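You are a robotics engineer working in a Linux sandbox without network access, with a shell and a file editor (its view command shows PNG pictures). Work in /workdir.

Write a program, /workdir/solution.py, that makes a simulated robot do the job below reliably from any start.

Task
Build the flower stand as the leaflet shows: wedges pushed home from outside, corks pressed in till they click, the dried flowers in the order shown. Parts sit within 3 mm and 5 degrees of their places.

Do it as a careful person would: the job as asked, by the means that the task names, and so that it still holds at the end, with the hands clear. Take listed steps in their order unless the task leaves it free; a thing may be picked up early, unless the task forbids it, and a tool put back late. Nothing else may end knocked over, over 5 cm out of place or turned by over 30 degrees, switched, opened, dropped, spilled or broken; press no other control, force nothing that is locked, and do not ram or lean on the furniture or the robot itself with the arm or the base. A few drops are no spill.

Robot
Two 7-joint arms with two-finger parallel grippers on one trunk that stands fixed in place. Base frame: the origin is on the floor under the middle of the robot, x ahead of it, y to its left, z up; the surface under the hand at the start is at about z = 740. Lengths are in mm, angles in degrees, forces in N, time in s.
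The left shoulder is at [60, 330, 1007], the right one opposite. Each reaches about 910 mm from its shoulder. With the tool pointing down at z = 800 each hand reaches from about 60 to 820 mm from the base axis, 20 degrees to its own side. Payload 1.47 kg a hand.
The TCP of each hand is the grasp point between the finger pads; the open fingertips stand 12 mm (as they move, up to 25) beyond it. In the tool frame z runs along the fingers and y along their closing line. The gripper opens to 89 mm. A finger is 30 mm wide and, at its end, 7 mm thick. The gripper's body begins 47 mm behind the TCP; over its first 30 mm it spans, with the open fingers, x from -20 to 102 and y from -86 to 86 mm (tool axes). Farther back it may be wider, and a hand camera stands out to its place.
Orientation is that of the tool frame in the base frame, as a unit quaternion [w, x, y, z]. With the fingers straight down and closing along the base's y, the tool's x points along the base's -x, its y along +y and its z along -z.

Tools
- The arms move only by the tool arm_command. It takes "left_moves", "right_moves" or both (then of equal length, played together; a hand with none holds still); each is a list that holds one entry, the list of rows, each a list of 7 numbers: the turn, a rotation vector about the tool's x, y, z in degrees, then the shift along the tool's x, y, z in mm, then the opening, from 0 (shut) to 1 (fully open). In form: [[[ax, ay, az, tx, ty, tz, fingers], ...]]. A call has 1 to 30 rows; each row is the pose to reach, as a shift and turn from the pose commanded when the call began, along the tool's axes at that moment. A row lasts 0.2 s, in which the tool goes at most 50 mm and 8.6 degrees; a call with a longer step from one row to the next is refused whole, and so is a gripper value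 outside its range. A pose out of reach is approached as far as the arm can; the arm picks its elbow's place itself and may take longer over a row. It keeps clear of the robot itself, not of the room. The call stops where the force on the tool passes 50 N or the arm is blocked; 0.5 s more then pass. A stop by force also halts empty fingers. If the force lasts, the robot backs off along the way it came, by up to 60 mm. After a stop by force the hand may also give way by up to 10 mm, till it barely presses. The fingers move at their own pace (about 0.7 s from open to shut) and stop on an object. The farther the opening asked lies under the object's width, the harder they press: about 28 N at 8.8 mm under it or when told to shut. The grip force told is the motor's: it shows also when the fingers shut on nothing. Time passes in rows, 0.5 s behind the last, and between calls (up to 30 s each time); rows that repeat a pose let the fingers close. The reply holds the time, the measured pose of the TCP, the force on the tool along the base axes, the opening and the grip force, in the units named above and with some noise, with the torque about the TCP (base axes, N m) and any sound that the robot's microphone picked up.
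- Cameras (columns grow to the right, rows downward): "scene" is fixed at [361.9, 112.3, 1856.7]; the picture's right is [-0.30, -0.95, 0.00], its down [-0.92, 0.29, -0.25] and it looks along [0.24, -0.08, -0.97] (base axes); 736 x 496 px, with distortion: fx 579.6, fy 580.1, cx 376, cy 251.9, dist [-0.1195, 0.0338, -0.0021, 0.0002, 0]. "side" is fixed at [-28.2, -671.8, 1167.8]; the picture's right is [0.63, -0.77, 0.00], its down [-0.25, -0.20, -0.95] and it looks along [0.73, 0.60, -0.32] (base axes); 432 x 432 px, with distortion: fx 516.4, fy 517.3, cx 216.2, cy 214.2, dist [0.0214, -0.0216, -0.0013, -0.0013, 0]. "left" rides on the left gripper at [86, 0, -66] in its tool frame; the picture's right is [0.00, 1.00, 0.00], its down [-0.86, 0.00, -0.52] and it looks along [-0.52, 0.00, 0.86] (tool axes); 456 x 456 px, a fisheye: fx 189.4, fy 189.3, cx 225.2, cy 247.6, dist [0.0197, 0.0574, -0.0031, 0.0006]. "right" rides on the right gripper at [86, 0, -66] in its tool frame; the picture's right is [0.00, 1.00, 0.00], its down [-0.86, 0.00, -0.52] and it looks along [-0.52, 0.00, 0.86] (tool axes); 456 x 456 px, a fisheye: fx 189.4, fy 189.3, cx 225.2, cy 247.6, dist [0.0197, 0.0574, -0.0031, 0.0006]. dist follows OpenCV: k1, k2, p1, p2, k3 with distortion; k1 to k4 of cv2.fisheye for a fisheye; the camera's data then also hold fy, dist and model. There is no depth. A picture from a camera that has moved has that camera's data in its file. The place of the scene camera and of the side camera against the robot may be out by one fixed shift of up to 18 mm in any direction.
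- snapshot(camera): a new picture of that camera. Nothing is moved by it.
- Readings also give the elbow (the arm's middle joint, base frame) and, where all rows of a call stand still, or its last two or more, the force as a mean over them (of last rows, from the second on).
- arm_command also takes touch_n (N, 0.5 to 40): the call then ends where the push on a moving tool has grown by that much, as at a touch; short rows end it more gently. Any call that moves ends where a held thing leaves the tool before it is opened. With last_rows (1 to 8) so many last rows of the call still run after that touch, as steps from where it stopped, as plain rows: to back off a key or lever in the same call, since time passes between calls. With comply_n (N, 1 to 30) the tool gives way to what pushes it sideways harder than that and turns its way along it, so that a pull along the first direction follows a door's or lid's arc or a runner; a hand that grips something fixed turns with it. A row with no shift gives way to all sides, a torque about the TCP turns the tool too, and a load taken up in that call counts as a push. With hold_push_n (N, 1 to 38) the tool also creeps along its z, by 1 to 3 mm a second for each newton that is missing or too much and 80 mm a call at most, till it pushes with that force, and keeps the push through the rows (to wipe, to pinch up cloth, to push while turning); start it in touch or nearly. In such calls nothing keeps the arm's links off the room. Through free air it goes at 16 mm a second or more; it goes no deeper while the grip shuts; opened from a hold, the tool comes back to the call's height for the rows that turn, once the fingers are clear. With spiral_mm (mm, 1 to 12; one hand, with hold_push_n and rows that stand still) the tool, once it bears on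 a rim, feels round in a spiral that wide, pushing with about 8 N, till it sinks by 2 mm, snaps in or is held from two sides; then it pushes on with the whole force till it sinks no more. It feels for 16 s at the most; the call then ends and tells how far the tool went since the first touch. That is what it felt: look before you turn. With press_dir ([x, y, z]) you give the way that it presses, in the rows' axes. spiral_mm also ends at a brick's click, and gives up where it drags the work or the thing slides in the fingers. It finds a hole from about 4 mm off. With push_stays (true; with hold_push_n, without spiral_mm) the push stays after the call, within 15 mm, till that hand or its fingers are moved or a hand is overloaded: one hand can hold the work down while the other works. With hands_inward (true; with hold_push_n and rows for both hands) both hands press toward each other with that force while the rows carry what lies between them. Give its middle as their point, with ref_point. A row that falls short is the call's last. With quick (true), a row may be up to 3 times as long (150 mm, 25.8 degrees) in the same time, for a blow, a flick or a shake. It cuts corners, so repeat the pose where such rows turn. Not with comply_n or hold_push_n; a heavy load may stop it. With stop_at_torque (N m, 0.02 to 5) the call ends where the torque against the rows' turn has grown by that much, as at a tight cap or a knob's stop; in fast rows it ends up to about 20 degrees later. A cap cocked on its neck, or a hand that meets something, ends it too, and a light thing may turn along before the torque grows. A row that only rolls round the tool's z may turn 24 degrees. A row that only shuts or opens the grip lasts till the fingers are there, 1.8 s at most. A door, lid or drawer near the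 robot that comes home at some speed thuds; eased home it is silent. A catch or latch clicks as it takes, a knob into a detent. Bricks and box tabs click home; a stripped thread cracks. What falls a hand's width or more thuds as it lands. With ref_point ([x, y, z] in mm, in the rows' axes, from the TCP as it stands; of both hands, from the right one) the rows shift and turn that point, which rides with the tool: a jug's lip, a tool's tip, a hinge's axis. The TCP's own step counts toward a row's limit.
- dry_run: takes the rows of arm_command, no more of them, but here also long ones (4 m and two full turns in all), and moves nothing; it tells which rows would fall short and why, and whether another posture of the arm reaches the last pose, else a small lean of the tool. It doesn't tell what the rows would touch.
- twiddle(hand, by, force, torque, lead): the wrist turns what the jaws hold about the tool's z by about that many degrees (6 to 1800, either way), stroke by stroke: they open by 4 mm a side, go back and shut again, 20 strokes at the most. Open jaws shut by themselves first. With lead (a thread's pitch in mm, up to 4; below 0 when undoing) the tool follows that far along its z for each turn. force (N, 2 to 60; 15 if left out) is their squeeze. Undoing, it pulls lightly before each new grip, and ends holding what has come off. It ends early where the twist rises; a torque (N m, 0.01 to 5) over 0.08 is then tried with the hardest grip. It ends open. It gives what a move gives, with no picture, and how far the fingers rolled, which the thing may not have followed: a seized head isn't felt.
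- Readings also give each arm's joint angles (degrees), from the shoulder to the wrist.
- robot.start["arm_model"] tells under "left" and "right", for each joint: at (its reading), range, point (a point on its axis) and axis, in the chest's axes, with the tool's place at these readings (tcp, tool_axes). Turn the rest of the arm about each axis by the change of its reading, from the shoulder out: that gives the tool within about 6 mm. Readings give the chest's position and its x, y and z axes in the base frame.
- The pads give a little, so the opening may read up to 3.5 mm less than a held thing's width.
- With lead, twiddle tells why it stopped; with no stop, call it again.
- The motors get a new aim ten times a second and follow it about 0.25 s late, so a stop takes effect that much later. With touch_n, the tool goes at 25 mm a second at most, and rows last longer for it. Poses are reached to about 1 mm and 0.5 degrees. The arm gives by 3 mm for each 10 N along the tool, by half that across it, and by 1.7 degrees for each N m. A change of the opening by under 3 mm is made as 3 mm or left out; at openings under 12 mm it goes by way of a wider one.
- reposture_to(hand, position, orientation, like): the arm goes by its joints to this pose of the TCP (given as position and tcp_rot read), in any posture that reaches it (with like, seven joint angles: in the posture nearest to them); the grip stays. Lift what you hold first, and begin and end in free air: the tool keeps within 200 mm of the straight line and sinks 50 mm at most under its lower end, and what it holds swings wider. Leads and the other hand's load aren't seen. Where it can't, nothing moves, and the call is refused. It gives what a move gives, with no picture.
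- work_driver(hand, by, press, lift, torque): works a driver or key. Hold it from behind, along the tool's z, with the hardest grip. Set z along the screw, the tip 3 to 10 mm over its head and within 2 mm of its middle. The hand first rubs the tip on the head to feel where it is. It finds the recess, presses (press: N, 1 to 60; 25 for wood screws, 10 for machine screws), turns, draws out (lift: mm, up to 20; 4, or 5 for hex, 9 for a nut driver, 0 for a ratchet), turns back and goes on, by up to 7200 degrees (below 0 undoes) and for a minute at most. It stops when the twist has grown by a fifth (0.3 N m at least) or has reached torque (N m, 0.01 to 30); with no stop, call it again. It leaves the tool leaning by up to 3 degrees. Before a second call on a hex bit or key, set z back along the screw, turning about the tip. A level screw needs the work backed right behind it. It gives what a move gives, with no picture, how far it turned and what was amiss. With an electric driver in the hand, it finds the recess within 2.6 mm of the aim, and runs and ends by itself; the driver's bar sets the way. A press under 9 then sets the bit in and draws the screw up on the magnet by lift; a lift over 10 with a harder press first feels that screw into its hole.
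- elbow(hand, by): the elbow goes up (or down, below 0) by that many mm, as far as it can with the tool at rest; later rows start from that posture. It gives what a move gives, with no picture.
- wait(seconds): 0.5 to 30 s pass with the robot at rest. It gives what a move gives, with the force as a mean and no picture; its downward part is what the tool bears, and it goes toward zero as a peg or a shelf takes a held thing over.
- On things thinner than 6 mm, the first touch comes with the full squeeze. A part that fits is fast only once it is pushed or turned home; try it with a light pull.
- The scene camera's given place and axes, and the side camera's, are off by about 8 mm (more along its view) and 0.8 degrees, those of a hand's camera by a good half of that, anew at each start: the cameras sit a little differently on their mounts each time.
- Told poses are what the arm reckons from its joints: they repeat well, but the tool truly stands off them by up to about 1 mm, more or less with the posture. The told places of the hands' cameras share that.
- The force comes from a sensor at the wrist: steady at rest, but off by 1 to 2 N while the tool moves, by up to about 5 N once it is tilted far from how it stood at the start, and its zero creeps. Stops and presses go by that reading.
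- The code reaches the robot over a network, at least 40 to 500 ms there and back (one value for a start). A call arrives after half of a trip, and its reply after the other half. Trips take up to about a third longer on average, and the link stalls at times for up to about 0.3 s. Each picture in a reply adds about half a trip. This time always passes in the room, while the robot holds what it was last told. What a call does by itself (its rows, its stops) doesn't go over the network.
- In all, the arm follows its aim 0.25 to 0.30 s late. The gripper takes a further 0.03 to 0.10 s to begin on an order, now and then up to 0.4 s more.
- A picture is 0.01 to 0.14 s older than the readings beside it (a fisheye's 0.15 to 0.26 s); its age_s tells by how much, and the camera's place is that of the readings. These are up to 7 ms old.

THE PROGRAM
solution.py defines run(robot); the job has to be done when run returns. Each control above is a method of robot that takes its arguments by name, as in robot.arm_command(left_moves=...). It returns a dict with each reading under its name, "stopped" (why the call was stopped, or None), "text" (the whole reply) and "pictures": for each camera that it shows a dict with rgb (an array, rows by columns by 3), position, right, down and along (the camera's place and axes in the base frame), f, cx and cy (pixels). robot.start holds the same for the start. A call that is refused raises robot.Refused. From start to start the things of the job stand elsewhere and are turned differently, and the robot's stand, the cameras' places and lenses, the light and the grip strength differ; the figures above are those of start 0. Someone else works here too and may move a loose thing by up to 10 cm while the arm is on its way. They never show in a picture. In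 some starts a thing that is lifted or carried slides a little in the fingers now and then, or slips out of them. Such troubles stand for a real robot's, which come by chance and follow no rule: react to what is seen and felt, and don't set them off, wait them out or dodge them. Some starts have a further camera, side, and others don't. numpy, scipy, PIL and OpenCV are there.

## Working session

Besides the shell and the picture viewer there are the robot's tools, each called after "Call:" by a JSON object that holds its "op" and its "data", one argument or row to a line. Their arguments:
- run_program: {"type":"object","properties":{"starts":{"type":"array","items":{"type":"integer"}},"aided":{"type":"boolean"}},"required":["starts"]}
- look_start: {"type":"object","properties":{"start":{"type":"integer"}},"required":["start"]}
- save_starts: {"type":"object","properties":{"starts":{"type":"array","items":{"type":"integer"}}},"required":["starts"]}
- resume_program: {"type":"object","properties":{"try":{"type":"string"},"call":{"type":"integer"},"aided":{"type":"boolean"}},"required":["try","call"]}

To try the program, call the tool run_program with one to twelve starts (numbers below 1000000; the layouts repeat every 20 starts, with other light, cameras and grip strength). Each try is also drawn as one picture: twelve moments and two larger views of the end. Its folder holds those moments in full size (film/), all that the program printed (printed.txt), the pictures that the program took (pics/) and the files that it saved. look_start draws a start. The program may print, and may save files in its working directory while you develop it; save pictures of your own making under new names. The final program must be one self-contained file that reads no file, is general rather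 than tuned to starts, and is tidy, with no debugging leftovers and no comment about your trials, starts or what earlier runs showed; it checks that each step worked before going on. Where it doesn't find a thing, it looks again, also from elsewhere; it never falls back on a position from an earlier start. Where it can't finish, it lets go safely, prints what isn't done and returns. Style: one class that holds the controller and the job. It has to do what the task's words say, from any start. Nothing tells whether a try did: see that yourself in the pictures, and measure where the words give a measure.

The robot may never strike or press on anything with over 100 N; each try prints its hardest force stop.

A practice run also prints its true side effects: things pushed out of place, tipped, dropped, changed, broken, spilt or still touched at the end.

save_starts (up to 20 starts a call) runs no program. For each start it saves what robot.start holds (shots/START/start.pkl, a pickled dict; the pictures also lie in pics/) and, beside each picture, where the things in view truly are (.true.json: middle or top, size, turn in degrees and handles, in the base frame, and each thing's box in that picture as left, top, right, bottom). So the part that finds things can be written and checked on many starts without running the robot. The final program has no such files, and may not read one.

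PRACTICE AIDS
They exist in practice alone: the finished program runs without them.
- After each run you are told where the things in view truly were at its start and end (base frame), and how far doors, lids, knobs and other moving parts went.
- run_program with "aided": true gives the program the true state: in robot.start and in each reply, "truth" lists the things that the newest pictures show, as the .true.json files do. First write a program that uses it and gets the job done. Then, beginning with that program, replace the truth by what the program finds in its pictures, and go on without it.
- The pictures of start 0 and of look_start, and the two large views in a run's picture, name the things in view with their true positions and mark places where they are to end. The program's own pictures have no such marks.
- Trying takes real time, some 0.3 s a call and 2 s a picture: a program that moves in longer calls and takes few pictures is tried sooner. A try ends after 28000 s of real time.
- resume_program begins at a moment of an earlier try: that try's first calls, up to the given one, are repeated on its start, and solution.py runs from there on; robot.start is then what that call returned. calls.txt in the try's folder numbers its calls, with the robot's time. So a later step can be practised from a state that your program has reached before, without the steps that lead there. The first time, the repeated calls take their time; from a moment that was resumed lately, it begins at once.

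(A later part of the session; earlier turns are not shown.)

```bash
cd /workdir; cat src/52_track.py src/55_plan.py
```

```text
    def lose(self, thing):
        thing.last, thing.pose, thing.seat, thing.clear = self.middle(thing), None, None, False

    def look(self, hand):
        picture = self.robot.snapshot(camera=hand)['pictures'][hand]
        return self.take_view(hand, picture)

    def look_from(self, hand, tool):
        self.travel(hand, tool)
        return self.look(hand)

    def survey(self):
        """Looks over the whole table with both hands for all that is lost, each time from other places."""
        if self.surveys == 5:
            raise LookupError(', '.join(thing.kind for thing in self.things if thing.pose is None) + ' not found')
        self.surveys += 1
        views = [self.take_view(hand, picture) for hand, picture in self.state.get('pictures', {}).items()
                 if hand in HANDS]
        for hand, side in zip(HANDS, (1, -1)):
            self.openings[hand] = WIDEST
            for offset in SURVEY_ROUND * (1, side, 1) + (self.surveys > 1) * self.random.uniform(-50, 50, (5, 3)) * (1, 1, 0):
                tool = tool_pose(SURVEYED[hand] + offset, heading(-offset), 6) @ shift(-86, 0, 66)
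                if self.postures(hand, [tool])[1][0] < np.inf:
                    views.append(self.look_from(hand, tool))
        self.keep('survey', views)  #DBG
        if self.plinth.pose is None and not self.stand()[1:]:
            self.calibrate(views)
        self.recheck(views)
        self.find_lost(views, np.zeros(3), np.inf)
        self.note_seats()
        self.report('survey', self.things)  #DBG

    def recheck(self, views):
        """Loses those things that the views show not to be where they were."""
        for thing in self.obstacles():
            if not among(thing, self.stand()) and self.fill(thing, views) < -0.2:
                self.log('gone', thing.kind, self.fill(thing, views))  #DBG
                self.lose(thing)

    def inspect(self, place):
        """Looks closely at a place, from three sides, for the things that are lost."""
        place = np.minimum(place, (np.inf, np.inf, max(TABLE, self.relief(self.obstacles())[-1].ravel()[cells(place)]) + 30))
        hand, tools = self.vantages(HANDS, place, 3)
        views = [self.look_from(hand, tool) for tool in tools]
        self.keep('inspect', views, place=place)  #DBG
        self.recheck(views)
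        lost = [thing for thing in self.things if thing.pose is None]
        self.find_lost(views, place, 140, [thing.kind for thing in lost if thing.last is not None])
        for thing in lost:
            thing.clear = thing.pose is not None and norm(self.middle(thing) - place) < 60
            if thing.pose is not None or thing.last is not None and norm((thing.last - place)[:2]) < 60:
                thing.last = None
        self.note_seats()
        self.report('inspect', lost)  #DBG

    def confirm(self, thing, view):
        """Fits a thing anew just before it is taken, and makes sure that it still is where it was."""
        before, others = thing.pose, self.known(thing)
        if thing.level:
            free = freedom([thing], pose(self.middle(thing)), (2.5, 2.5, 0.3), (0.03, 0.03, 3))
        elif thing.kind in FLOWERS:
            free = freedom([thing], thing.pose @ shift(z=25), 0.7, (1, 1, 0.1))
        else:
            free = freedom([thing], pose(self.middle(thing)), 1, 1)
        self.keep('confirm', [view], thing=thing)  #DBG
        self.cover(view, others)
        self.rate(thing, [view], free, STAGES if thing.shape.colour != 'slate' else FINE_STAGES, others)
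        self.log('confirm', thing.kind, 'edges %.2f fill %.2f moved %.1f' % (thing.edges, thing.fill, apart(before, thing.pose)))  #DBG
        self.report('confirm', [thing])  #DBG
        if thing.edges < 0.25 or thing.fill < 0 or norm(carry(before, thing.shape.middle) - self.middle(thing)) > 4:
            self.lose(thing)
            self.recheck([view])
            raise RuntimeError(f'the {thing.kind} is not where it was')

    # ------------------------------------------------------------ keeping track of the stand

    def nominal(self, kind, seat, short=0.0):
        """The pose of a part in its seat, or so far short of it, by the plinth alone."""
        return self.plinth.pose @ STEPS[kind].seats[seat] @ pose(short * unit(STEPS[kind].entry))

    def holder(self, kind, seat):
        """The part of the stand that takes a part in this seat."""
        return min([thing for thing in self.stand() if thing.kind == STEPS[kind].into] or [self.plinth],
                   key=lambda thing: apart(thing.pose, self.nominal(kind, seat)))

    def seat_pose(self, kind, seat, short=0.0):
        """The pose of a part in its seat, or so far short of it, by the part that takes it."""
        holder = self.holder(kind, seat)
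        off = pose() if holder is self.plinth else holder.pose @ inverse(self.nominal(holder.kind, holder.seat))
        return off @ self.nominal(kind, seat, short)

    def free_seats(self, kind):
        return [seat for seat in range(len(STEPS[kind].seats)) if all(thing.seat != seat for thing in self.of_kind(kind))]

    def note_seats(self):
        """Counts those things to the stand that were found in a seat."""
        for thing in self.obstacles():
            if thing.kind in STEPS and thing.seat is None and self.plinth.pose is not None:
                for seat in self.free_seats(thing.kind):
                    off = inverse(self.nominal(thing.kind, seat)) @ thing.pose
                    slack = 9 if thing.kind == 'wedge' or thing.kind in FLOWERS else 2.5
                    if norm(carry(off, thing.shape.middle) - thing.shape.middle) < slack and off[2, 2] > 0.99:
                        thing.seat, thing.pose = seat, self.nominal(thing.kind, seat)

    def fit_stand(self, place, views, stages):
        """Fits the stand to the views from this pose of the plinth; returns the edge samples."""
        parts = self.stand()
        self.plinth.pose = pose((*place[:2, 3], TABLE)) @ turn(Z, heading(place[:, 0]))
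        for thing in parts[1:]:
            thing.pose = self.nominal(thing.kind, thing.seat, 7 * (thing.kind == 'wedge' and not thing.home))
        freedoms = [freedom(parts, self.plinth.pose, (4, 4, 0.5), (0.15, 0.15, 3))]
        freedoms += [freedom([thing], thing.pose, *STEPS[thing.kind].slack) for thing in parts[1:]]
        freedoms += [freedom([view], None, 0.7, 0.15) for view in views[1:]]
        if self.load:
            thing, pads = self.load.thing, self.tool(self.load.hand) @ shift(z=15)
            thing.pose = self.tool(self.load.hand) @ inverse(self.load.taken)
            spreads = ((0.6, 0.4, 0.6), (0.3, 0.5, 0.3)) if stages is FINE_STAGES else ((4, 0.4, 4), (0.4, 8, 0.4))
            parts, freedoms = parts + [thing], freedoms + [freedom([thing], pads, *spreads)]
        return self.fit(parts, views, freedoms, stages, self.known(*parts))

    def search_stand(self, views):
        """The pose of the plinth, some way from where it was, in which the whole stand best matches the views."""
        parts, poses = self.stand()[:7], self.plinth.pose[None]
        for view in views:
            self.cover(view, [])
        for size, count in ((70, 1500), (25, 100), (10, 50), (4, 50)):
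            steps = size * self.random.normal(size=(count * len(poses), 3))
            poses = np.repeat(poses, count, 0) @ motions(steps * (1, 1, 0), steps * (0, 0, 0.4))
            gains = sum(self.silhouette(thing.shape, poses @ inverse(self.plinth.pose) @ thing.pose, views, 2)[0]
                        for thing in parts)
            poses = poses[np.argsort(-gains)[:6]]
        return poses[0]

    def sight(self, views, *guesses):
        """Finds the stand, and what a hand holds, precisely; the first view's camera counts as true."""
        self.keep('sight', views, guesses=guesses)  #DBG
        things = self.stand() + ([self.load.thing] if self.load else [])
        before = [thing.pose for thing in things]

        def attempt(place, stages):
            samples = self.fit_stand(place, views, stages)
            result = Record(score=self.agreement(samples, things) + 0.02 * (stages is FINE_STAGES), stages=stages,
                            poses=[thing.pose for thing in things], samples=samples)
            for thing, old in zip(things, before):
                thing.pose = old
            return result

        fits = [attempt(before[0], WIDE_STAGES), *[attempt(place, FINE_STAGES) for place in (before[0], *guesses)]]
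        if max(fit.score for fit in fits) < 0.4:
            fits.insert(0, attempt(self.search_stand(views), WIDE_STAGES))
        best = max(fits, key=lambda fit: fit.score)
        if best.stages is WIDE_STAGES:
            best = max(best, attempt(best.poses[0], FINE_STAGES), key=lambda fit: fit.score)
        self.log('sight', ' '.join('%.2f' % fit.score for fit in fits), 'WIDE' if best.stages is WIDE_STAGES else 'fine', 'moved %.1f' % apart(before[0], best.poses[0]), ' '.join('%s %.2f' % (thing.kind[:4], self.agreement(best.samples, [thing])) for thing in things))  #DBG
        if best.score < 0.25:
            raise RuntimeError('the stand is not to be made out')
        for thing, place in zip(things, best.poses):
            thing.pose, thing.edges = place, self.agreement(best.samples, [thing])
        if self.load:
            self.load.grasp.pose = inverse(self.load.thing.pose) @ self.tool(self.load.hand)
            self.load.taken = self.load.grasp.pose if best.stages is WIDE_STAGES else self.load.taken
        self.report('sight', [things[0], things[-1]])  #DBG

    def check_seated(self, things, views):
        """Makes sure that these parts are to be seen in their seats."""
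        self.sight(views)
        self.log('check', ' '.join('%s %.2f/%.2f' % (thing.kind[:4], thing.edges, self.fill(thing, views)) for thing in things))  #DBG
        missing = [thing for thing in things if self.fill(thing, views) < -0.1]
        for thing in missing:
            self.lose(thing)
        if missing:
            raise RuntimeError(f'the {missing[0].kind} is not in its seat')

    # ------------------------------------------------------------ planning

    def shoulder(self, hand):
        return self.arms[hand].points[0]

    def reach_costs(self, hand, tools, heights, *ways):
        """The strain of each tool pose and of the poses on the ways from it; infinite where the arm can't do them."""
        costs = np.full(len(tools), np.inf)
        near = np.flatnonzero(norm(tools[:, :3, 3] - 170 * tools[:, :3, 2] - self.shoulder(hand)) < 735)
        if len(near):
            joints, strain = self.postures(hand, tools[near])
            strain += 0.004 * np.abs(joints - self.joints(hand)).sum(1)
            costs[near] = np.where(self.arm_room(heights, hand, joints) > 8, strain, np.inf)
            for way in ways:
                fine = costs[near] < np.inf
                near, joints = near[fine], joints[fine]
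                if len(near):
                    costs[near] += 0.3 * self.postures(hand, way[near], joints)[1]
        return costs

    def hold_costs(self, places, options, maps, away, seated=False):
        """What it costs to hold a thing, by place, hand, grasp and symmetry; places holds the symmetries of each.

        The hand has to come and go both along its own axis and by the shift away, which is in the thing's frame at
        a seat and else in the base frame.
        """
        shorts = [pose(unit(away) * (grasp.short or 0) * seated) for grasp in options]
        tools = places[:, None] @ np.array([short @ grasp.pose for short, grasp in zip(shorts, options)])[:, None]
        lifted = tools.copy()
        lifted[..., :3, 3] += places[:, None, :, :3, :3] @ away if seated else away
        lean, roll = np.degrees(np.arccos(np.clip(-tools[..., 2, 2], -1, 1))), np.degrees(np.abs(tools[..., 2, 1]))
        room = np.full(lean.shape, np.inf)
        for k, grasp in enumerate(options):
            cloud = gripper_cloud(grasp.opening, grasp.width, STAND_OFF)
            left = (lean[:, k] < 93) & (roll[:, k] < 25) & (grasp.short is not None or not seated)
            for heights, cost in zip(maps, (13, 8, 3, 1, 0)):
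                for poses in (tools, lifted)[:1 + away[:2].any()]:
                    if left.any():
                        left[left] = self.headroom(heights, poses[:, k][left], cloud) > 0.8
                room[:, k][left] = cost * (0.4 if seated else 1) + grasp.cost / 2
        costs, clear = np.full((2, *room.shape), np.inf), room < np.inf
        tools, lifted = tools[clear], lifted[clear]
        for cost, hand in zip(costs, HANDS):
            cost[clear] = self.reach_costs(hand, tools, maps[-1], lifted, tools @ shift(z=-STAND_OFF))
        noise = self.random.exponential(0.01 + min(self.setbacks, 3), (2, 1, len(options), 1))
        return np.moveaxis(costs + room + (lean / 70) ** 2 + (roll / 7) ** 2 + noise, 0, 1)

    def best_hold(self, places, options, maps):
        """The hand, the grasp and the one of the places that suit best."""
        costs = self.hold_costs(places[None], options, maps, 30 * Z)[0]
        if costs.min() == np.inf:
            raise RuntimeError('no hand gets at it')
        hand, grasp, place = np.unravel_index(costs.argmin(), costs.shape)
        return HANDS[hand], options[grasp], place

    def free_table(self, things, lowest=TABLE):
        """A flat map of how far each point is from these things, the leaflet, and ground under the lowest height."""
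        heights = self.relief(things)[0]
        free = ((lowest <= heights) & (heights <= TABLE)).astype(np.uint8)
        return cv2.distanceTransform(free, cv2.DIST_L2, 5).ravel()

    def parking_places(self, thing, count):
        """Random poses in which the thing may be put down on the bare table, many of them at its front edge."""
        model, random, ways = thing.shape, self.random, STEPS[thing.kind].parked
        if thing.pose[2, 2] < 0.9 and not self.load:
            ways = [*ways, pose(axes=thing.pose[:3, :3])]
        spots = random.uniform((430, -450, 0), (780, 450, 0), (30 * count, 3))
        if thing.kind == 'wedge':
            spots[::2, 0] = random.uniform(432, 445, 15 * count)
        places = motions(spots, np.outer(random.uniform(0, 360, len(spots)), Z))
        places = places @ random.choice(ways, len(spots)) @ pose(-model.middle)
        corners = carry_all(places, model.corners)
        places[:, 2, 3] += TABLE - corners[..., 2].min(1)
        return places[self.free_table(self.known(thing))[cells(corners)].min(1) > 20][:count]

    @staticmethod
    def variants(thing):
        """The poses in which the thing looks as it does now; the first of a round thing has its y level."""
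        spin = heading(thing.pose[2]) if len(thing.shape.symmetries) > 2 else 0
        return thing.pose @ turn(Z, spin) @ thing.shape.symmetries

    def plan(self, thing, parks=0, more=()):
        """The first move on the cheapest way of a thing to a seat, over so many places on the table if that helps.

        It tells the hand and the grasp, which may be one of those more, the thing's pose as it is to be taken, and
        where it goes: to a seat, turned by a symmetry, if its turn has come, or else to a place on the table.
        """
        model, maps, seats = thing.shape, self.relief(self.known(thing)), self.free_seats(thing.kind)
        usual, poses = len(GRASPS[thing.kind]), self.variants(thing)
        options = GRASPS[thing.kind] + ([self.load.grasp] if self.load else list(more))
        if self.load:
            source = np.full((2, len(options), 1), np.inf)
            source[HANDS.index(self.load.hand), -1] = 0
        else:
            source = self.hold_costs(poses[None], options, maps, 60 * Z)[0]
        goals = np.array([self.seat_pose(thing.kind, seat) @ model.symmetries for seat in seats])
        seating = self.hold_costs(goals, options, maps, STEPS[thing.kind].entry, True)
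        due = thing.kind == self.open_step()[0] and not self.giving_up
        totals = [np.where(due, seating + source.min(2)[..., None], np.inf)]
        if parks and source.min() < np.inf:
            places = self.parking_places(thing, parks)[:, None] @ model.symmetries[::1 + len(poses) // 12]
            parking = self.hold_costs(places, options, maps, 40 * Z)
            own = parking[:, :, :usual].min(3).reshape(len(places), -1)
            onward = DETOUR + (own + seating[:, :, :usual].min((0, 3)).ravel()).min(1)
            onward = np.minimum(onward, DETOUR + (own + (own + onward[:, None]).min(0)).min(1))
            onward = onward if due and not more else np.minimum(onward, 60)
            totals.append(parking + source.min(2)[..., None] + onward[:, None, None, None])
        total = min(totals, key=np.min)
        place, hand, grasp, symmetry = np.unravel_index(total.argmin(), total.shape)
        move = Record(cost=total.min(), thing=thing, hand=HANDS[hand], grasp=options[grasp], seat=None,
                      pose=poses[source[hand, grasp].argmin()])
        if total is totals[0]:
            move.seat, move.symmetry = seats[place], model.symmetries[symmetry]
        else:
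            move.place = places[place, symmetry]
        return move

    def loose_grasps(self, thing):
        """Random grasps from above that get some hold of the thing as it lies: enough to take it to a freer place."""
        random, count = self.random, 9000 // min(len(thing.shape.symmetries), 8)
        points = carry(thing.pose, random.permutation(thing.shape.cloud)[:600])
        lines = [heading(axis) for other in (thing, *self.of_kind('parts tray')) if other.pose is not None
                 for axis in other.pose[:3, :3].T if abs(axis[2]) < 0.6]
        yaws = random.choice(lines, count) + 7.5 * random.integers(48, size=count) * (random.random(count) < 0.8)
        leans = random.choice((0, 0, 6, 12, 20, 30, 45), count) * random.choice((-1, 1), count)
        tips = (motions(random.choice(points, count), np.outer(yaws + 90 * random.integers(4, size=count), Z))
                @ motions(random.uniform((-14, 0, -10), (14, 0, -2), (count, 3)), np.outer(180 - leans, Y)))
        tips[:, 2, 3] = np.maximum(tips[:, 2, 3], max(TABLE, points[:, 2].min()) + 1.3 + 16 * np.abs(tips[:, 2, 0]))
        found = []
        for tip in tips:
            local = (points - tip[:3, 3]) @ tip[:3, :3]
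            between = local[(np.abs(local[:, 0]) < 16) & (local[:, 2] < 0.5)]
            if len(between) < 10 or local[:, 2].min() < -42:
                continue
            ends = between[:, 1].min(), between[:, 1].max()
            patches = [between[(np.abs(between[:, 1] - end) < 0.6) & (between[:, 2] < -2.5)] for end in ends]
            if all(map(len, patches)):
                a, b = (patch.mean(0) for patch in patches)
                width, askew = 2 * round((ends[1] - ends[0]) / 2), norm((a - b) * (1, 0, 1)) / norm(a - b)
                lever = norm(carry(tip, (a + b) / 2) - self.middle(thing))
                if 4 < width < 70 and askew < 0.5:
                    grip = inverse(self.variants(thing)[0]) @ tip @ shift(0, sum(ends) / 2, -fingertip(width))
                    found.append(Record(pose=grip, width=width, least=2, opening=width + 8, short=None,
                                        cost=8 * askew + (lever / 25) ** 2 - 14 / max(a[2], b[2])))
        return found

    def way_out(self, thing, *waiting):
        """A move that takes the thing out of a tight spot, or one that first takes away what is in the way of that."""
        near = [(norm((self.middle(other) - self.middle(thing))[:2]), other)
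                for other in self.known(thing, *waiting, *self.stand()) if other.kind in STEPS]
        near = [other for distance, other in sorted(near, key=lambda pair: pair[0]) if distance < 220]
        options, costs = GRASPS[thing.kind] + ([] if thing.kind in FLOWERS else self.loose_grasps(thing)), []
        for count in range(len(near) + 1):
            maps = self.relief(self.known(thing, *near[:count]))
            costs.append(self.hold_costs(self.variants(thing)[None], options, maps, 60 * Z).min((0, 1, 3)))
            if costs[-1].min() < 9:
                break
        count = np.argmin(np.min(costs, 1) + 4 * np.sqrt(np.arange(len(costs))))
        self.log('way out', thing.kind, len(options), np.min(costs, 1).round(1), [other.kind for other in near[:count]])  #DBG
        if count:
            return self.way_out(near[count - 1], thing, *waiting)
        return self.plan(thing, 150, [options[k] for k in np.argsort(costs[0])[:12]])

    def vantages(self, hands, point, count, leans=(0, 25), backs=(55, 80, 115, 160, 210), beside=None):
        """A hand and poses of its tool from which it sees the point closely and from different sides."""
        rows = np.array([(yaw, lean, back) for yaw in range(0, 360, 20) for lean in leans for back in backs])
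        tools = np.array([tool_pose(point, yaw, lean) @ shift(-20, 0, -back) for yaw, lean, back in rows])
        rays = carry_all(tools, np.array([[86, 0, -66]]))[:, 0] - point
        heights, cloud = self.relief(self.obstacles())[-1], gripper_cloud(WIDEST, WIDEST)
        clear = self.headroom(np.maximum(heights, self.safe_height() - 20), tools, cloud) > 20
        hidden = self.depth(point, unit(rays), [*self.obstacles(), *(beside or [])], 2.0) < norm(rays)
        choices = []
        for hand in hands:
            costs = rows[:, 2] / 25 + 6 * hidden + self.reach_costs(hand, tools, heights) + self.random.random(len(rows))
            joints = self.postures(hand, tools)[0]
            costs[~clear | bool(beside) & (self.nearness(hand, joints) < ARMS_APART + 30)] = np.inf
            chosen, total = [], 0
            for _ in range(count):
                chosen, total = chosen + [costs.argmin()], total + costs.min()
                costs = costs + 25 * np.maximum(0, unit(rays) @ unit(rays[chosen[-1]]) - 0.6)
            chosen.sort(key=lambda k: joints[k, 6] * -np.sign(self.joints(hand)[6]))
            choices.append((total, hand, tools[chosen]))
        total, hand, tools = min(choices, key=lambda choice: choice[0])
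        if total == np.inf:
            raise RuntimeError('no camera gets a view')
        return hand, tools

    def site_costs(self, sites, free):
        """How unhandy it is to build with the plinth at each of the poses."""
        parts, rails = (min(HANDS, key=lambda hand: norm(self.shoulder(hand) - self.middle(self.of_kind(kind)[0])))
                        if self.of_kind(kind)[0].pose is not None else side
                        for kind, side in (('parts tray', 'right'), ('dark rail', 'left')))
        row = carry_all(sites, np.array([(x, ROW_Y, 0) for x in (-135, 0, 135)]))
        reaches = np.c_[norm((row - self.shoulder(parts))[..., :2]) - 640, norm((row[:, 1] - self.shoulder(rails))[:, :2]) - 650]
        facing = dot(sites[:, :2, 1], unit((row[:, 1] - self.shoulder(parts) * (1, 0.5, 0))[:, :2]))
        tall = self.free_table([thing for thing in self.known(*self.stand()) if thing.kind in FLOWERS], 0)
        return ((np.maximum(reaches, 0) / 30) ** 2).sum(1) + 8 * (1 - facing) \
            + (np.maximum(0, 130 - tall[cells(row)].min(1)) / 30) ** 2 \
            + np.maximum(0, 30 - free[cells(carry_all(sites, self.plinth.shape.corners))].min(1)) / 12

    def plan_drag(self, post):
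        """A hand, its grasp of the post and the plinth's way to a handier place; None if there is none."""
        shares, start = np.linspace(0, 1, 19)[:, None], self.plinth.pose
        free, outline = self.free_table(self.known(*self.stand())), surface([block(244, 100, 0, 0)], 12)
        outline = outline[(np.abs(outline[:, :2]) > (121, 49)).any(1)].astype(np.float32)
        begin = np.array([*start[:2, 3], heading(start[:, 0])])
        ends = self.random.uniform((465, -220, begin[2] - 215), (700, 220, begin[2] + 215), (20000, 3))
        costs = self.site_costs(self.planar(ends), free) + np.abs(ends - begin) @ (0.002, 0.002, 0.003)
        fits = free[cells(carry_all(self.planar(ends), outline))].min(1) > 10
        useful = np.flatnonzero(fits & (costs < self.site_costs(start[None], free)[0] - 1))
        chosen = np.repeat(useful[np.argsort(costs[useful])][:1500], 4)
        middles = (begin + ends[chosen]) / 2 + self.random.normal(size=(len(chosen), 3)) * (70, 70, 40) * (np.arange(len(chosen)) % 4)[:, None] / 2
        ways = (1 - shares) ** 2 * begin + 2 * shares * (1 - shares) * middles[:, None] + shares ** 2 * ends[chosen, None]
        ways = self.planar(ways.reshape(-1, 3)).reshape(-1, len(shares), 4, 4)
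        room = np.array([free[cells(carry_all(way, outline))].min(1) for way in ways.astype(np.float32)]).reshape(-1, len(shares))
        ways = ways[(room >= np.minimum(8, room[:, :1] - 0.5 + 40 * shares.T)).all(1)]
        heights = self.relief(self.known(*self.stand()))[-1]
        grips = STEPS['post'].seats[post.seat] @ np.array([grasp.pose for grasp in DRAGS])
        for way in ways[np.unique(np.geomspace(1, max(1, len(ways)), 25).astype(int)) - 1] if len(ways) else []:
            tools, choices = way[::3] @ grips[:, None], []
            for hand in HANDS:
                joints, strain = self.postures(hand, tools.reshape(-1, 4, 4))
                leaps = np.abs(np.diff(joints.reshape(len(DRAGS), -1, 7), axis=1)).max((1, 2))
                strain = np.where(leaps < 80, strain.reshape(len(DRAGS), -1).max(1), np.inf)
                choices += [(cost, hand, grasp) for cost, grasp, poses in zip(strain, DRAGS, tools) if cost < 10
                            and self.headroom(heights, poses, gripper_cloud(grasp.opening, grasp.width, STAND_OFF)).min() > 5]
            if choices:
                return *min(choices, key=lambda choice: choice[0])[1:], way
        return None

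    @staticmethod
    def planar(rows):
        """Poses on the table from rows of x, y and yaw."""
        return motions(np.c_[rows[:, :2], np.full(len(rows), TABLE)], np.outer(rows[:, 2], Z))
```

```bash
cd /workdir; cat src/60_job.py src/80_dbg.py src/90_run.py src/91_dbgrun.py build.py m2.sh
```

```text
    # ------------------------------------------------------------ taking and putting

    def close_on(self, hand, grasp, goal):
        """Goes from the stand-off to a grasp and shuts the fingers; returns whether they hold that width."""
        if self.feel(hand, 3, goal @ shift(z=-40), goal) < 2.5 or self.feel(hand, 4, goal) < 2.5:
            self.grip(hand, 0)
            if grasp.least < self.width(hand) < grasp.width + 3:
                return True
        self.let_go(hand, grasp.opening)
        return False

    def let_go(self, hand, opening):
        self.load, self.openings[hand], tool = None, opening, self.tool(hand)
        self.go(hand, tool, tool, tool @ shift(z=-STAND_OFF), pace=16)

    def pick(self, move):
        thing, hand, grasp = move.thing, move.hand, move.grasp
        thing.pose, self.openings[hand] = move.pose, grasp.opening
        self.confirm(thing, self.look_from(hand, thing.pose @ grasp.pose @ shift(z=-STAND_OFF)))
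        goal = thing.pose @ grasp.pose
        if not self.close_on(hand, grasp, goal):
            thing.misses += 1
            self.lose(thing)
            raise RuntimeError(f'the fingers missed the {thing.kind}')
        taken = grasp.pose @ pose((inverse(goal) @ self.tool(hand))[:3, 3] * (1, 0, 1))
        self.load = Record(thing=thing, hand=hand, grasp=Record(**{**vars(grasp), 'pose': taken}), taken=taken)
        thing.home, thing.misses = False, 0
        self.go(hand, moved(self.tool(hand), 45 * Z), pace=12)

    def park(self, move):
        """Puts the load down on the table, to be taken in another way."""
        thing, hand, grasp = self.load.thing, self.load.hand, self.load.grasp
        goal = move.place @ grasp.pose
        self.travel(hand, moved(goal, 25 * Z))
        self.feel(hand, 3, moved(goal, -5 * Z))
        self.let_go(hand, grasp.opening)
        self.lose(thing)

    def aim(self, move, short, aside=0.0):
        """The tool's pose with the load so far short of its seat."""
        return self.seat_pose(move.thing.kind, move.seat, short) @ shift(y=aside) @ move.symmetry @ self.load.grasp.pose

    def line_up(self, move):
        """Looks and corrects till the load hangs before its seat."""
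        hand, start = move.hand, norm(STEPS[move.thing.kind].entry)
        for _ in range(4):
            self.sight([self.look(hand), *self.second_view(move)])
            if apart(self.tool(hand), self.aim(move, start)) < 2.5:
                return
            if apart(self.tool(hand), self.aim(move, start)) > 12:
                raise RuntimeError('the stand or the load has moved')
            self.go(hand, self.aim(move, start))

    def second_view(self, move):
        """The hand that holds a flower hides its foot, so the other hand looks at that if it can."""
        if move.thing.kind not in FLOWERS:
            return []
        hand, gripper = other_hand(move.hand), Record(pose=self.tool(move.hand), shape=gripper_shape(3))
        try:
            _, (tool,) = self.vantages([hand], carry(move.thing.pose, 15 * Z), 1, (20, 40), (80, 115, 160), [gripper])
        except RuntimeError:
            return []
        view = self.look_from(hand, tool)
        return [view]

    def lower_in(self, move):
        """Lowers the load into its seat; where it stays on the rim, it is lined up anew and then feels round."""
        hand, short, start = move.hand, move.grasp.short, norm(STEPS[move.thing.kind].entry)
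        flower = move.thing.kind in FLOWERS
        for attempt in range(3):
            self.line_up(move)
            goal = self.aim(move, short - (0 if short else 3))
            left = self.feel(hand, 3 if flower else 5, self.aim(move, start), goal)
            if left > 6 and not flower:
                left = self.feel(hand, 7, goal)
            if left > 7.5 and attempt and not flower:
                self.push_down(hand, 7, spiral_mm=3)
                self.go(hand, moved(self.tool(hand), 3.5 * Z))
                left = self.tool(hand)[2, 3] - goal[2, 3]
            self.log('lowered', move.thing.kind, 'left %.1f' % left)  #DBG
            if left < 7.5:
                return
            self.go(hand, moved(self.tool(hand), (start - short - left) * Z + 3 * Z), pace=15)
        raise RuntimeError(f'the {move.thing.kind} does not go in')

    def slide_in(self, move):
        """Slides a wedge into its post. The stand yields before a wedge that misses, so it is the camera that tells."""
        hand, wedge = move.hand, move.thing
        for aside in (0, 0.7, -0.7, 1.4, -1.4):
            self.line_up(move)
            self.feel(hand, 4, self.aim(move, 28, aside), self.aim(move, 17, aside))
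            way = self.seat_pose('wedge', move.seat)[:3, 0]
            self.sight([self.look(hand)], moved(self.plinth.pose, -7 * way))
            out = (wedge.pose - self.seat_pose('wedge', move.seat))[:3, 3] @ way
            self.log('wedge out %.1f' % out, aside)  #DBG
            if out < 21:
                self.feel(hand, 4, moved(self.tool(hand), (move.grasp.short - out) * (way + Z / 16)))
                return
            self.go(hand, moved(self.tool(hand), (28 - out) * way), pace=10)
        raise RuntimeError('the wedge does not go in')

    def seat(self, move):
        """Puts the load in its seat, lets go of it and makes sure that it stays there."""
        thing, hand = move.thing, move.hand
        self.travel(hand, self.aim(move, norm(STEPS[thing.kind].entry)))
        (self.slide_in if thing.kind == 'wedge' else self.lower_in)(move)
        self.load, thing.seat, opening = None, move.seat, move.grasp.opening
        if thing.kind in FLOWERS:
            *steps, opening = np.linspace(12, 2 * thing.shape.corners[:, 0].max() + 5, 4)
            for step in steps:
                self.grip(hand, step)
        self.let_go(hand, opening)
        self.check_seated([thing], [self.look(hand)])

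    # ------------------------------------------------------------ the steps

    def drag(self, post):
        """Slides the plinth, by a post that stands in it, to where both hands can work on it."""
        plan = self.plan_drag(post)
        if plan:
            hand, grasp, way = plan
            grip, self.openings[hand] = STEPS['post'].seats[post.seat] @ grasp.pose, grasp.opening
            self.log('drag', hand, way[0][:2, 3].round(), round(heading(way[0][:, 0])), way[-1][:2, 3].round(), round(heading(way[-1][:, 0])))  #DBG
            self.rest(other_hand(hand))
            self.sight([self.look_from(hand, self.plinth.pose @ grip @ shift(z=-STAND_OFF))])
            if apart(self.plinth.pose, way[0]) > 5 or not self.close_on(hand, grasp, self.plinth.pose @ grip):
                raise RuntimeError('the fingers missed the post')
            start = self.tool(hand)
            self.go(hand, *[moved(place @ grip, (start - place @ grip)[2, 3] * Z) for place in way[1:]], pace=25)
            for thing in self.stand():
                thing.pose = self.tool(hand) @ inverse(start) @ thing.pose
            self.let_go(hand, grasp.opening)
            self.check_seated([post], [self.look(hand)])
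        post.home = True

    def work_on(self, thing, options, *left_out):
        """Brings a hand over a seated part; returns it with its grasp and the pose at which it does its work."""
        symmetries = thing.shape.symmetries
        hand, grasp, k = self.best_hold(self.seat_pose(thing.kind, thing.seat) @ symmetries, options,
                                        self.relief(self.known(thing, *left_out)))
        self.openings[hand], grip = grasp.opening, symmetries[k] @ grasp.pose
        goal = self.seat_pose(thing.kind, thing.seat) @ grip
        self.check_seated([thing], [self.look_from(hand, goal @ shift(z=-40))])
        if apart(goal, self.seat_pose(thing.kind, thing.seat) @ grip) > 12:
            raise RuntimeError('the stand has moved')
        return hand, grasp, self.seat_pose(thing.kind, thing.seat) @ grip

    def pinch(self, wedge):
        """Pushes a wedge home, with one finger on its head and the other behind the post."""
        hand, grasp, goal = self.work_on(wedge, PINCHES, self.holder('wedge', wedge.seat))
        if self.feel(hand, 4, goal @ shift(z=-25), goal) < 2.5:
            self.grip(hand, 0)
        width = self.width(hand)
        self.let_go(hand, grasp.opening)
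        self.log('pinched', width)  #DBG
        if width < 27:
            self.lose(wedge)
        if not 27 <= width < 31.5:
            raise RuntimeError('the wedge is not home')
        wedge.home = True
        self.check_seated([wedge], [self.look(hand)])

    def press(self, cork):
        """Presses a cork in, ever harder, till it clicks. The arm bends outward under the push, and aims against that."""
        hand, _, goal = self.work_on(cork, PRESSES)
        self.clicked, last = False, 0
        if self.feel(hand, 3, moved(goal, 15 * Z), moved(goal, -4 * Z)) < 8:
            inward = unit((self.shoulder(hand) - goal[:3, 3]) * (1, 1, 0))
            for force in (16, 27, 38):
                if not self.clicked:
                    self.push_down(hand, force, 0.15 * (force - last) * inward)
                    last = force
            if not self.clicked:
                self.go(hand, moved(self.tool(hand), -4 * Z), moved(self.tool(hand), -4 * Z), pace=1)
        self.go(hand, moved(self.tool(hand), 0.5 * last * Z), moved(self.tool(hand), (30 + 0.5 * last) * Z), pace=10)
        self.log('pressed', last, self.clicked)  #DBG
        if not self.clicked:
            raise RuntimeError('the cork did not click')
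        cork.home = True

    def fetch(self, things):
        """Brings one of these parts to a seat, or a stage nearer to it, or out of the way."""
        if any(map(self.doubt, things)):
            return
        for parks in (0, 250):
            move = min((self.plan(thing, parks) for thing in things), key=lambda move: move.cost + 8 * move.pose[2, 2])
            if move.cost < DETOUR + 4:
                break
        if not self.load and (move.cost > 3 * DETOUR or move.thing.misses > 1):
            other = min(map(self.way_out, things), key=lambda move: move.cost)
            move = other if other.cost < np.inf else move
            if self.doubt(move.thing):
                return
        self.log('PLAN', move.thing.kind, move.hand, 'seat', move.seat, 'cost %.1f' % move.cost, 'grasp', [g is move.grasp for g in GRASPS[move.thing.kind] + [move.grasp]].index(True), 'loose' * (move.grasp.least == 2), self.middle(move.thing).round(), 'park %s' % move.place[:3, 3].round() if move.seat is None else '')  #DBG
        if move.cost == np.inf:
            for thing in things:
                thing.clear = False
            raise RuntimeError(f'no way was found to move the {move.thing.kind}')
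        if not self.load:
            self.pick(move)
        (self.park if move.seat is None else self.seat)(move)

    def doubt(self, thing):
        """Has a thing looked at closely, with its like beside it, unless it is upright and not tiny; tells if so."""
        plain = thing.kind != 'wedge' and thing.pose[2, 2] > 0.99 and (thing.level or thing.kind in FLOWERS)
        if self.load or thing.clear or plain:
            return False
        place = self.middle(thing)
        for other in self.known(*self.stand()):
            if other.kind == thing.kind and norm(self.middle(other) - place) < 40:
                self.lose(other)
        return True

    def clutter(self):
        """The loose parts that lie on the plinth or lean on it."""
        return [thing for thing in self.known(*self.stand()) if thing.kind in STEPS
                and (np.abs(carry(inverse(self.plinth.pose) @ thing.pose, thing.shape.cloud)[:, :2]) < (120, 48)).all(1).any()]

    def open_step(self):
        """The kind of part that the leaflet asks for next, and the seated part of it that isn't yet home."""
        for kind in STEPS:
            loose = [thing for thing in self.of_kind(kind) if thing.seat is not None and not thing.home
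                     and kind in ('post', 'wedge', 'cork')]
            if loose or self.free_seats(kind):
                return kind, (loose or [None])[0]
        return None, None

    def next_step(self):
        """Does what is next to do; returns whether the stand is done."""
        lost = [thing for thing in self.things if thing.pose is None and thing.last is not None]
        kind, loose = self.open_step()
        due = [thing for thing in self.known(*self.stand()) if thing.kind == kind]
        if self.load:
            self.fetch([self.load.thing])
        elif lost:
            self.inspect(lost[0].last)
        elif self.plinth.pose is None or kind and not (loose or due):
            self.survey()
        elif self.clutter():
            self.fetch(self.clutter())
        elif loose:
            {'post': self.drag, 'wedge': self.pinch, 'cork': self.press}[kind](loose)
        elif kind:
            self.fetch(due)
        else:
            hand, tools = self.vantages(HANDS, carry(self.plinth.pose, (0, -15, 90)), 2, (25, 45), (115, 160, 210))
            self.check_seated(self.stand()[1:], [self.look_from(hand, tool) for tool in tools])
            return True
        return False

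    def withdraw(self):
        """Puts down what a hand still holds, and takes both hands clear."""
        for hand in HANDS * 2:
            try:
                if self.load:
                    move = self.plan(self.load.thing, 250)
                    self.park(move) if move.cost < np.inf else self.set_down()
                self.rest(hand)
            except (RuntimeError, self.robot.Refused) as trouble:
                print('While withdrawing:', trouble)

    def set_down(self):
        hand = self.load.hand
        self.feel(hand, 3, moved(self.tool(hand), (TABLE - self.tool(hand)[2, 3]) * Z))
        self.let_go(hand, self.load.grasp.opening)

    def build(self):
        done, trouble = False, 'too many steps'
        for _ in range(250):
            try:
                done = self.next_step()
            except (RuntimeError, self.robot.Refused) as setback:
                self.setbacks, trouble = self.setbacks + 1, setback
                self.log('SETBACK', setback)  #DBG
            except LookupError as missing:
                self.setbacks, trouble = np.inf, missing
            if done or self.setbacks > 25:
                break
        self.setbacks, self.giving_up = 0, True
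        self.withdraw()
        if done:
            print('The flower stand is built.')
        else:
            left = [kind for kind in STEPS if self.free_seats(kind) or kind == self.open_step()[0]]
            print(f'Not done: {", ".join(left) or "the last check"} ({trouble}).')

    def log(self, *words):
        if not hasattr(self, 'file'):
            self.file = open('log.txt', 'w')
        print('%6.1f' % self.state['time'], *words, file=self.file, flush=True)

    def after_call(self, control, arguments):
        s = self.state
        self.calls = getattr(self, 'calls', 0) + 1
        hand = arguments.get('hand') or [k for k in arguments if k.endswith('_moves')][0][:-6]
        rows = arguments.get(hand + '_moves', [[]])[0]
        extra = {k: v for k, v in arguments.items() if k in ('touch_n', 'hold_push_n', 'spiral_mm')}
        tool = self.tool(hand)
        self.log('   #%d' % self.calls, hand[0], 'rows%d' % len(rows) if rows else 'repost', *['%s=%s' % kv for kv in extra.items()], np.round(tool[:3, 3], 1), 'lean %.0f' % np.degrees(np.arccos(np.clip(-tool[2, 2], -1, 1))), 'J', np.round(self.joints(hand)).astype(int), 'F', s[hand + '_wrist_force'], 'w', self.width(hand), (s['stopped'] or '')[:110], s.get('heard') or '')

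    def look(self, hand):
        reply = self.robot.snapshot(camera=hand)
        self.calls = getattr(self, 'calls', 0) + 1
        view = self.take_view(hand, reply['pictures'][hand])
        view.call, view.width = self.calls, self.width(hand)
        tr = reply.get('truth') or []
        tr = tr['things'] if isinstance(tr, dict) and 'things' in tr else tr
        if isinstance(tr, dict):
            tr = [t for v in tr.values() for t in (v['things'] if isinstance(v, dict) else v)]
        view.truth = tr
        self.log('   #%d' % self.calls, 'look', hand)
        return view

    def keep(self, tag, views, **more):
        import pickle
        if not hasattr(self, 'kept'):
            self.kept, self.count = open('kept.pkl', 'wb'), 0
        self.count += 1
        self.truth = [t for view in views for t in getattr(view, 'truth', [])]
        strip = lambda t: {k: v for k, v in vars(t).items() if k != 'shape'}
        index = lambda thing: [thing is t for t in self.things].index(True)
        if 'thing' in more:
            more['thing'] = index(more['thing'])
        pickle.dump(dict(tag=tag, n=self.count, more=more, things=[strip(t) for t in self.things], mounts=self.mounts, whites=self.whites,
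                         state={k: v for k, v in self.state.items() if k not in ('pictures', 'truth')}, openings=self.openings,
                         load=self.load and dict(thing=index(self.load.thing), hand=self.load.hand, taken=self.load.taken, grasp=vars(self.load.grasp)),
                         views=[dict(hand=v.hand, call=getattr(v, 'call', 0), tool=v.gripper.pose, width=getattr(v, 'width', 89), truth=getattr(v, 'truth', []),
                                     lens={k: x for k, x in v.lens.items() if k != 'rgb'}) for v in views]), self.kept)
        self.kept.flush()
        self.log('  keep', self.count, tag)

    def report(self, tag, things):
        names = {'plinth': 'stand plinth', 'post': 'stepped post', 'tube': 'glass tube', 'sign': 'slate sign', **{f: f + ' stem' for f in FLOWERS}}
        words = []
        for thing in things:
            if thing.pose is None:
                words.append(thing.kind + ' LOST')
                continue
            corners = thing.shape.corners
            centre, tilt = carry(thing.pose, (corners.min(0) + corners.max(0)) / 2), np.degrees(np.arccos(np.clip(thing.pose[2, 2], -1, 1)))
            word = '%s (%.1f %.1f %.1f) y%.0f t%.0f%s' % (thing.kind, *centre, heading(thing.pose[:, 0]), tilt, 'L' if thing.level else '')
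            true = [t for t in self.truth if t['name'] == names.get(thing.kind, thing.kind)]
            if true:
                t = min(true, key=lambda t: norm(centre - t['centre']))
                n = 360 / len(thing.shape.symmetries)
                word += ' ERR[%.1f %.1f %.1f y%.0f t%.0f]' % (*(centre - t['centre']), (heading(thing.pose[:, 0]) - t['yaw'] + n / 2) % n - n / 2 if n > 20 and tilt < 45 else 0, tilt - t['tilt'])
            words.append(word)
        self.log(' ', tag, ' | '.join(words))


def run(robot):
    StandBuilder(robot).build()


LIMIT = 950


def run(robot):
    import traceback, time
    builder = StandBuilder(robot)
    step = builder.next_step
    def limited():
        if builder.state['time'] > LIMIT:
            raise LookupError('debug time limit')
        return step()
    builder.next_step = limited
    try:
        builder.build()
    except Exception:
        builder.log(traceback.format_exc())
        print('CRASH', traceback.format_exc()[-300:])
    builder.log('END cpu %.0f' % time.process_time())
    print('t', builder.state['time'], 'setbacks', open('log.txt').read().count('SETBACK'))
import glob,sys,os,re
def build(final=False):
    out=''
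    for f in sorted(glob.glob('/workdir/src/[0-9]*.py')):
        n=os.path.basename(f)
        if final and 'dbg' in n: continue
        s=open(f).read()
        if final: s=''.join(l for l in s.splitlines(True) if '#DBG' not in l)
        out+=s
    return out
if __name__=='__main__':
    open('/workdir/solution.py','w').write(build('final' in sys.argv))
#!/bin/bash
# m2.sh "options" starts...
o=$1; shift; a=(); b=(); i=0; for x in "$@"; do if ((i%2)); then b+=($x); else a+=($x); fi; ((i++)); done
python3 mock.py $o "${a[@]}" > tmp/o1.txt 2>&1 &
sleep 1; python3 mock.py $o "${b[@]}" > tmp/o2.txt 2>&1; wait; cat tmp/o1.txt tmp/o2.txt
```

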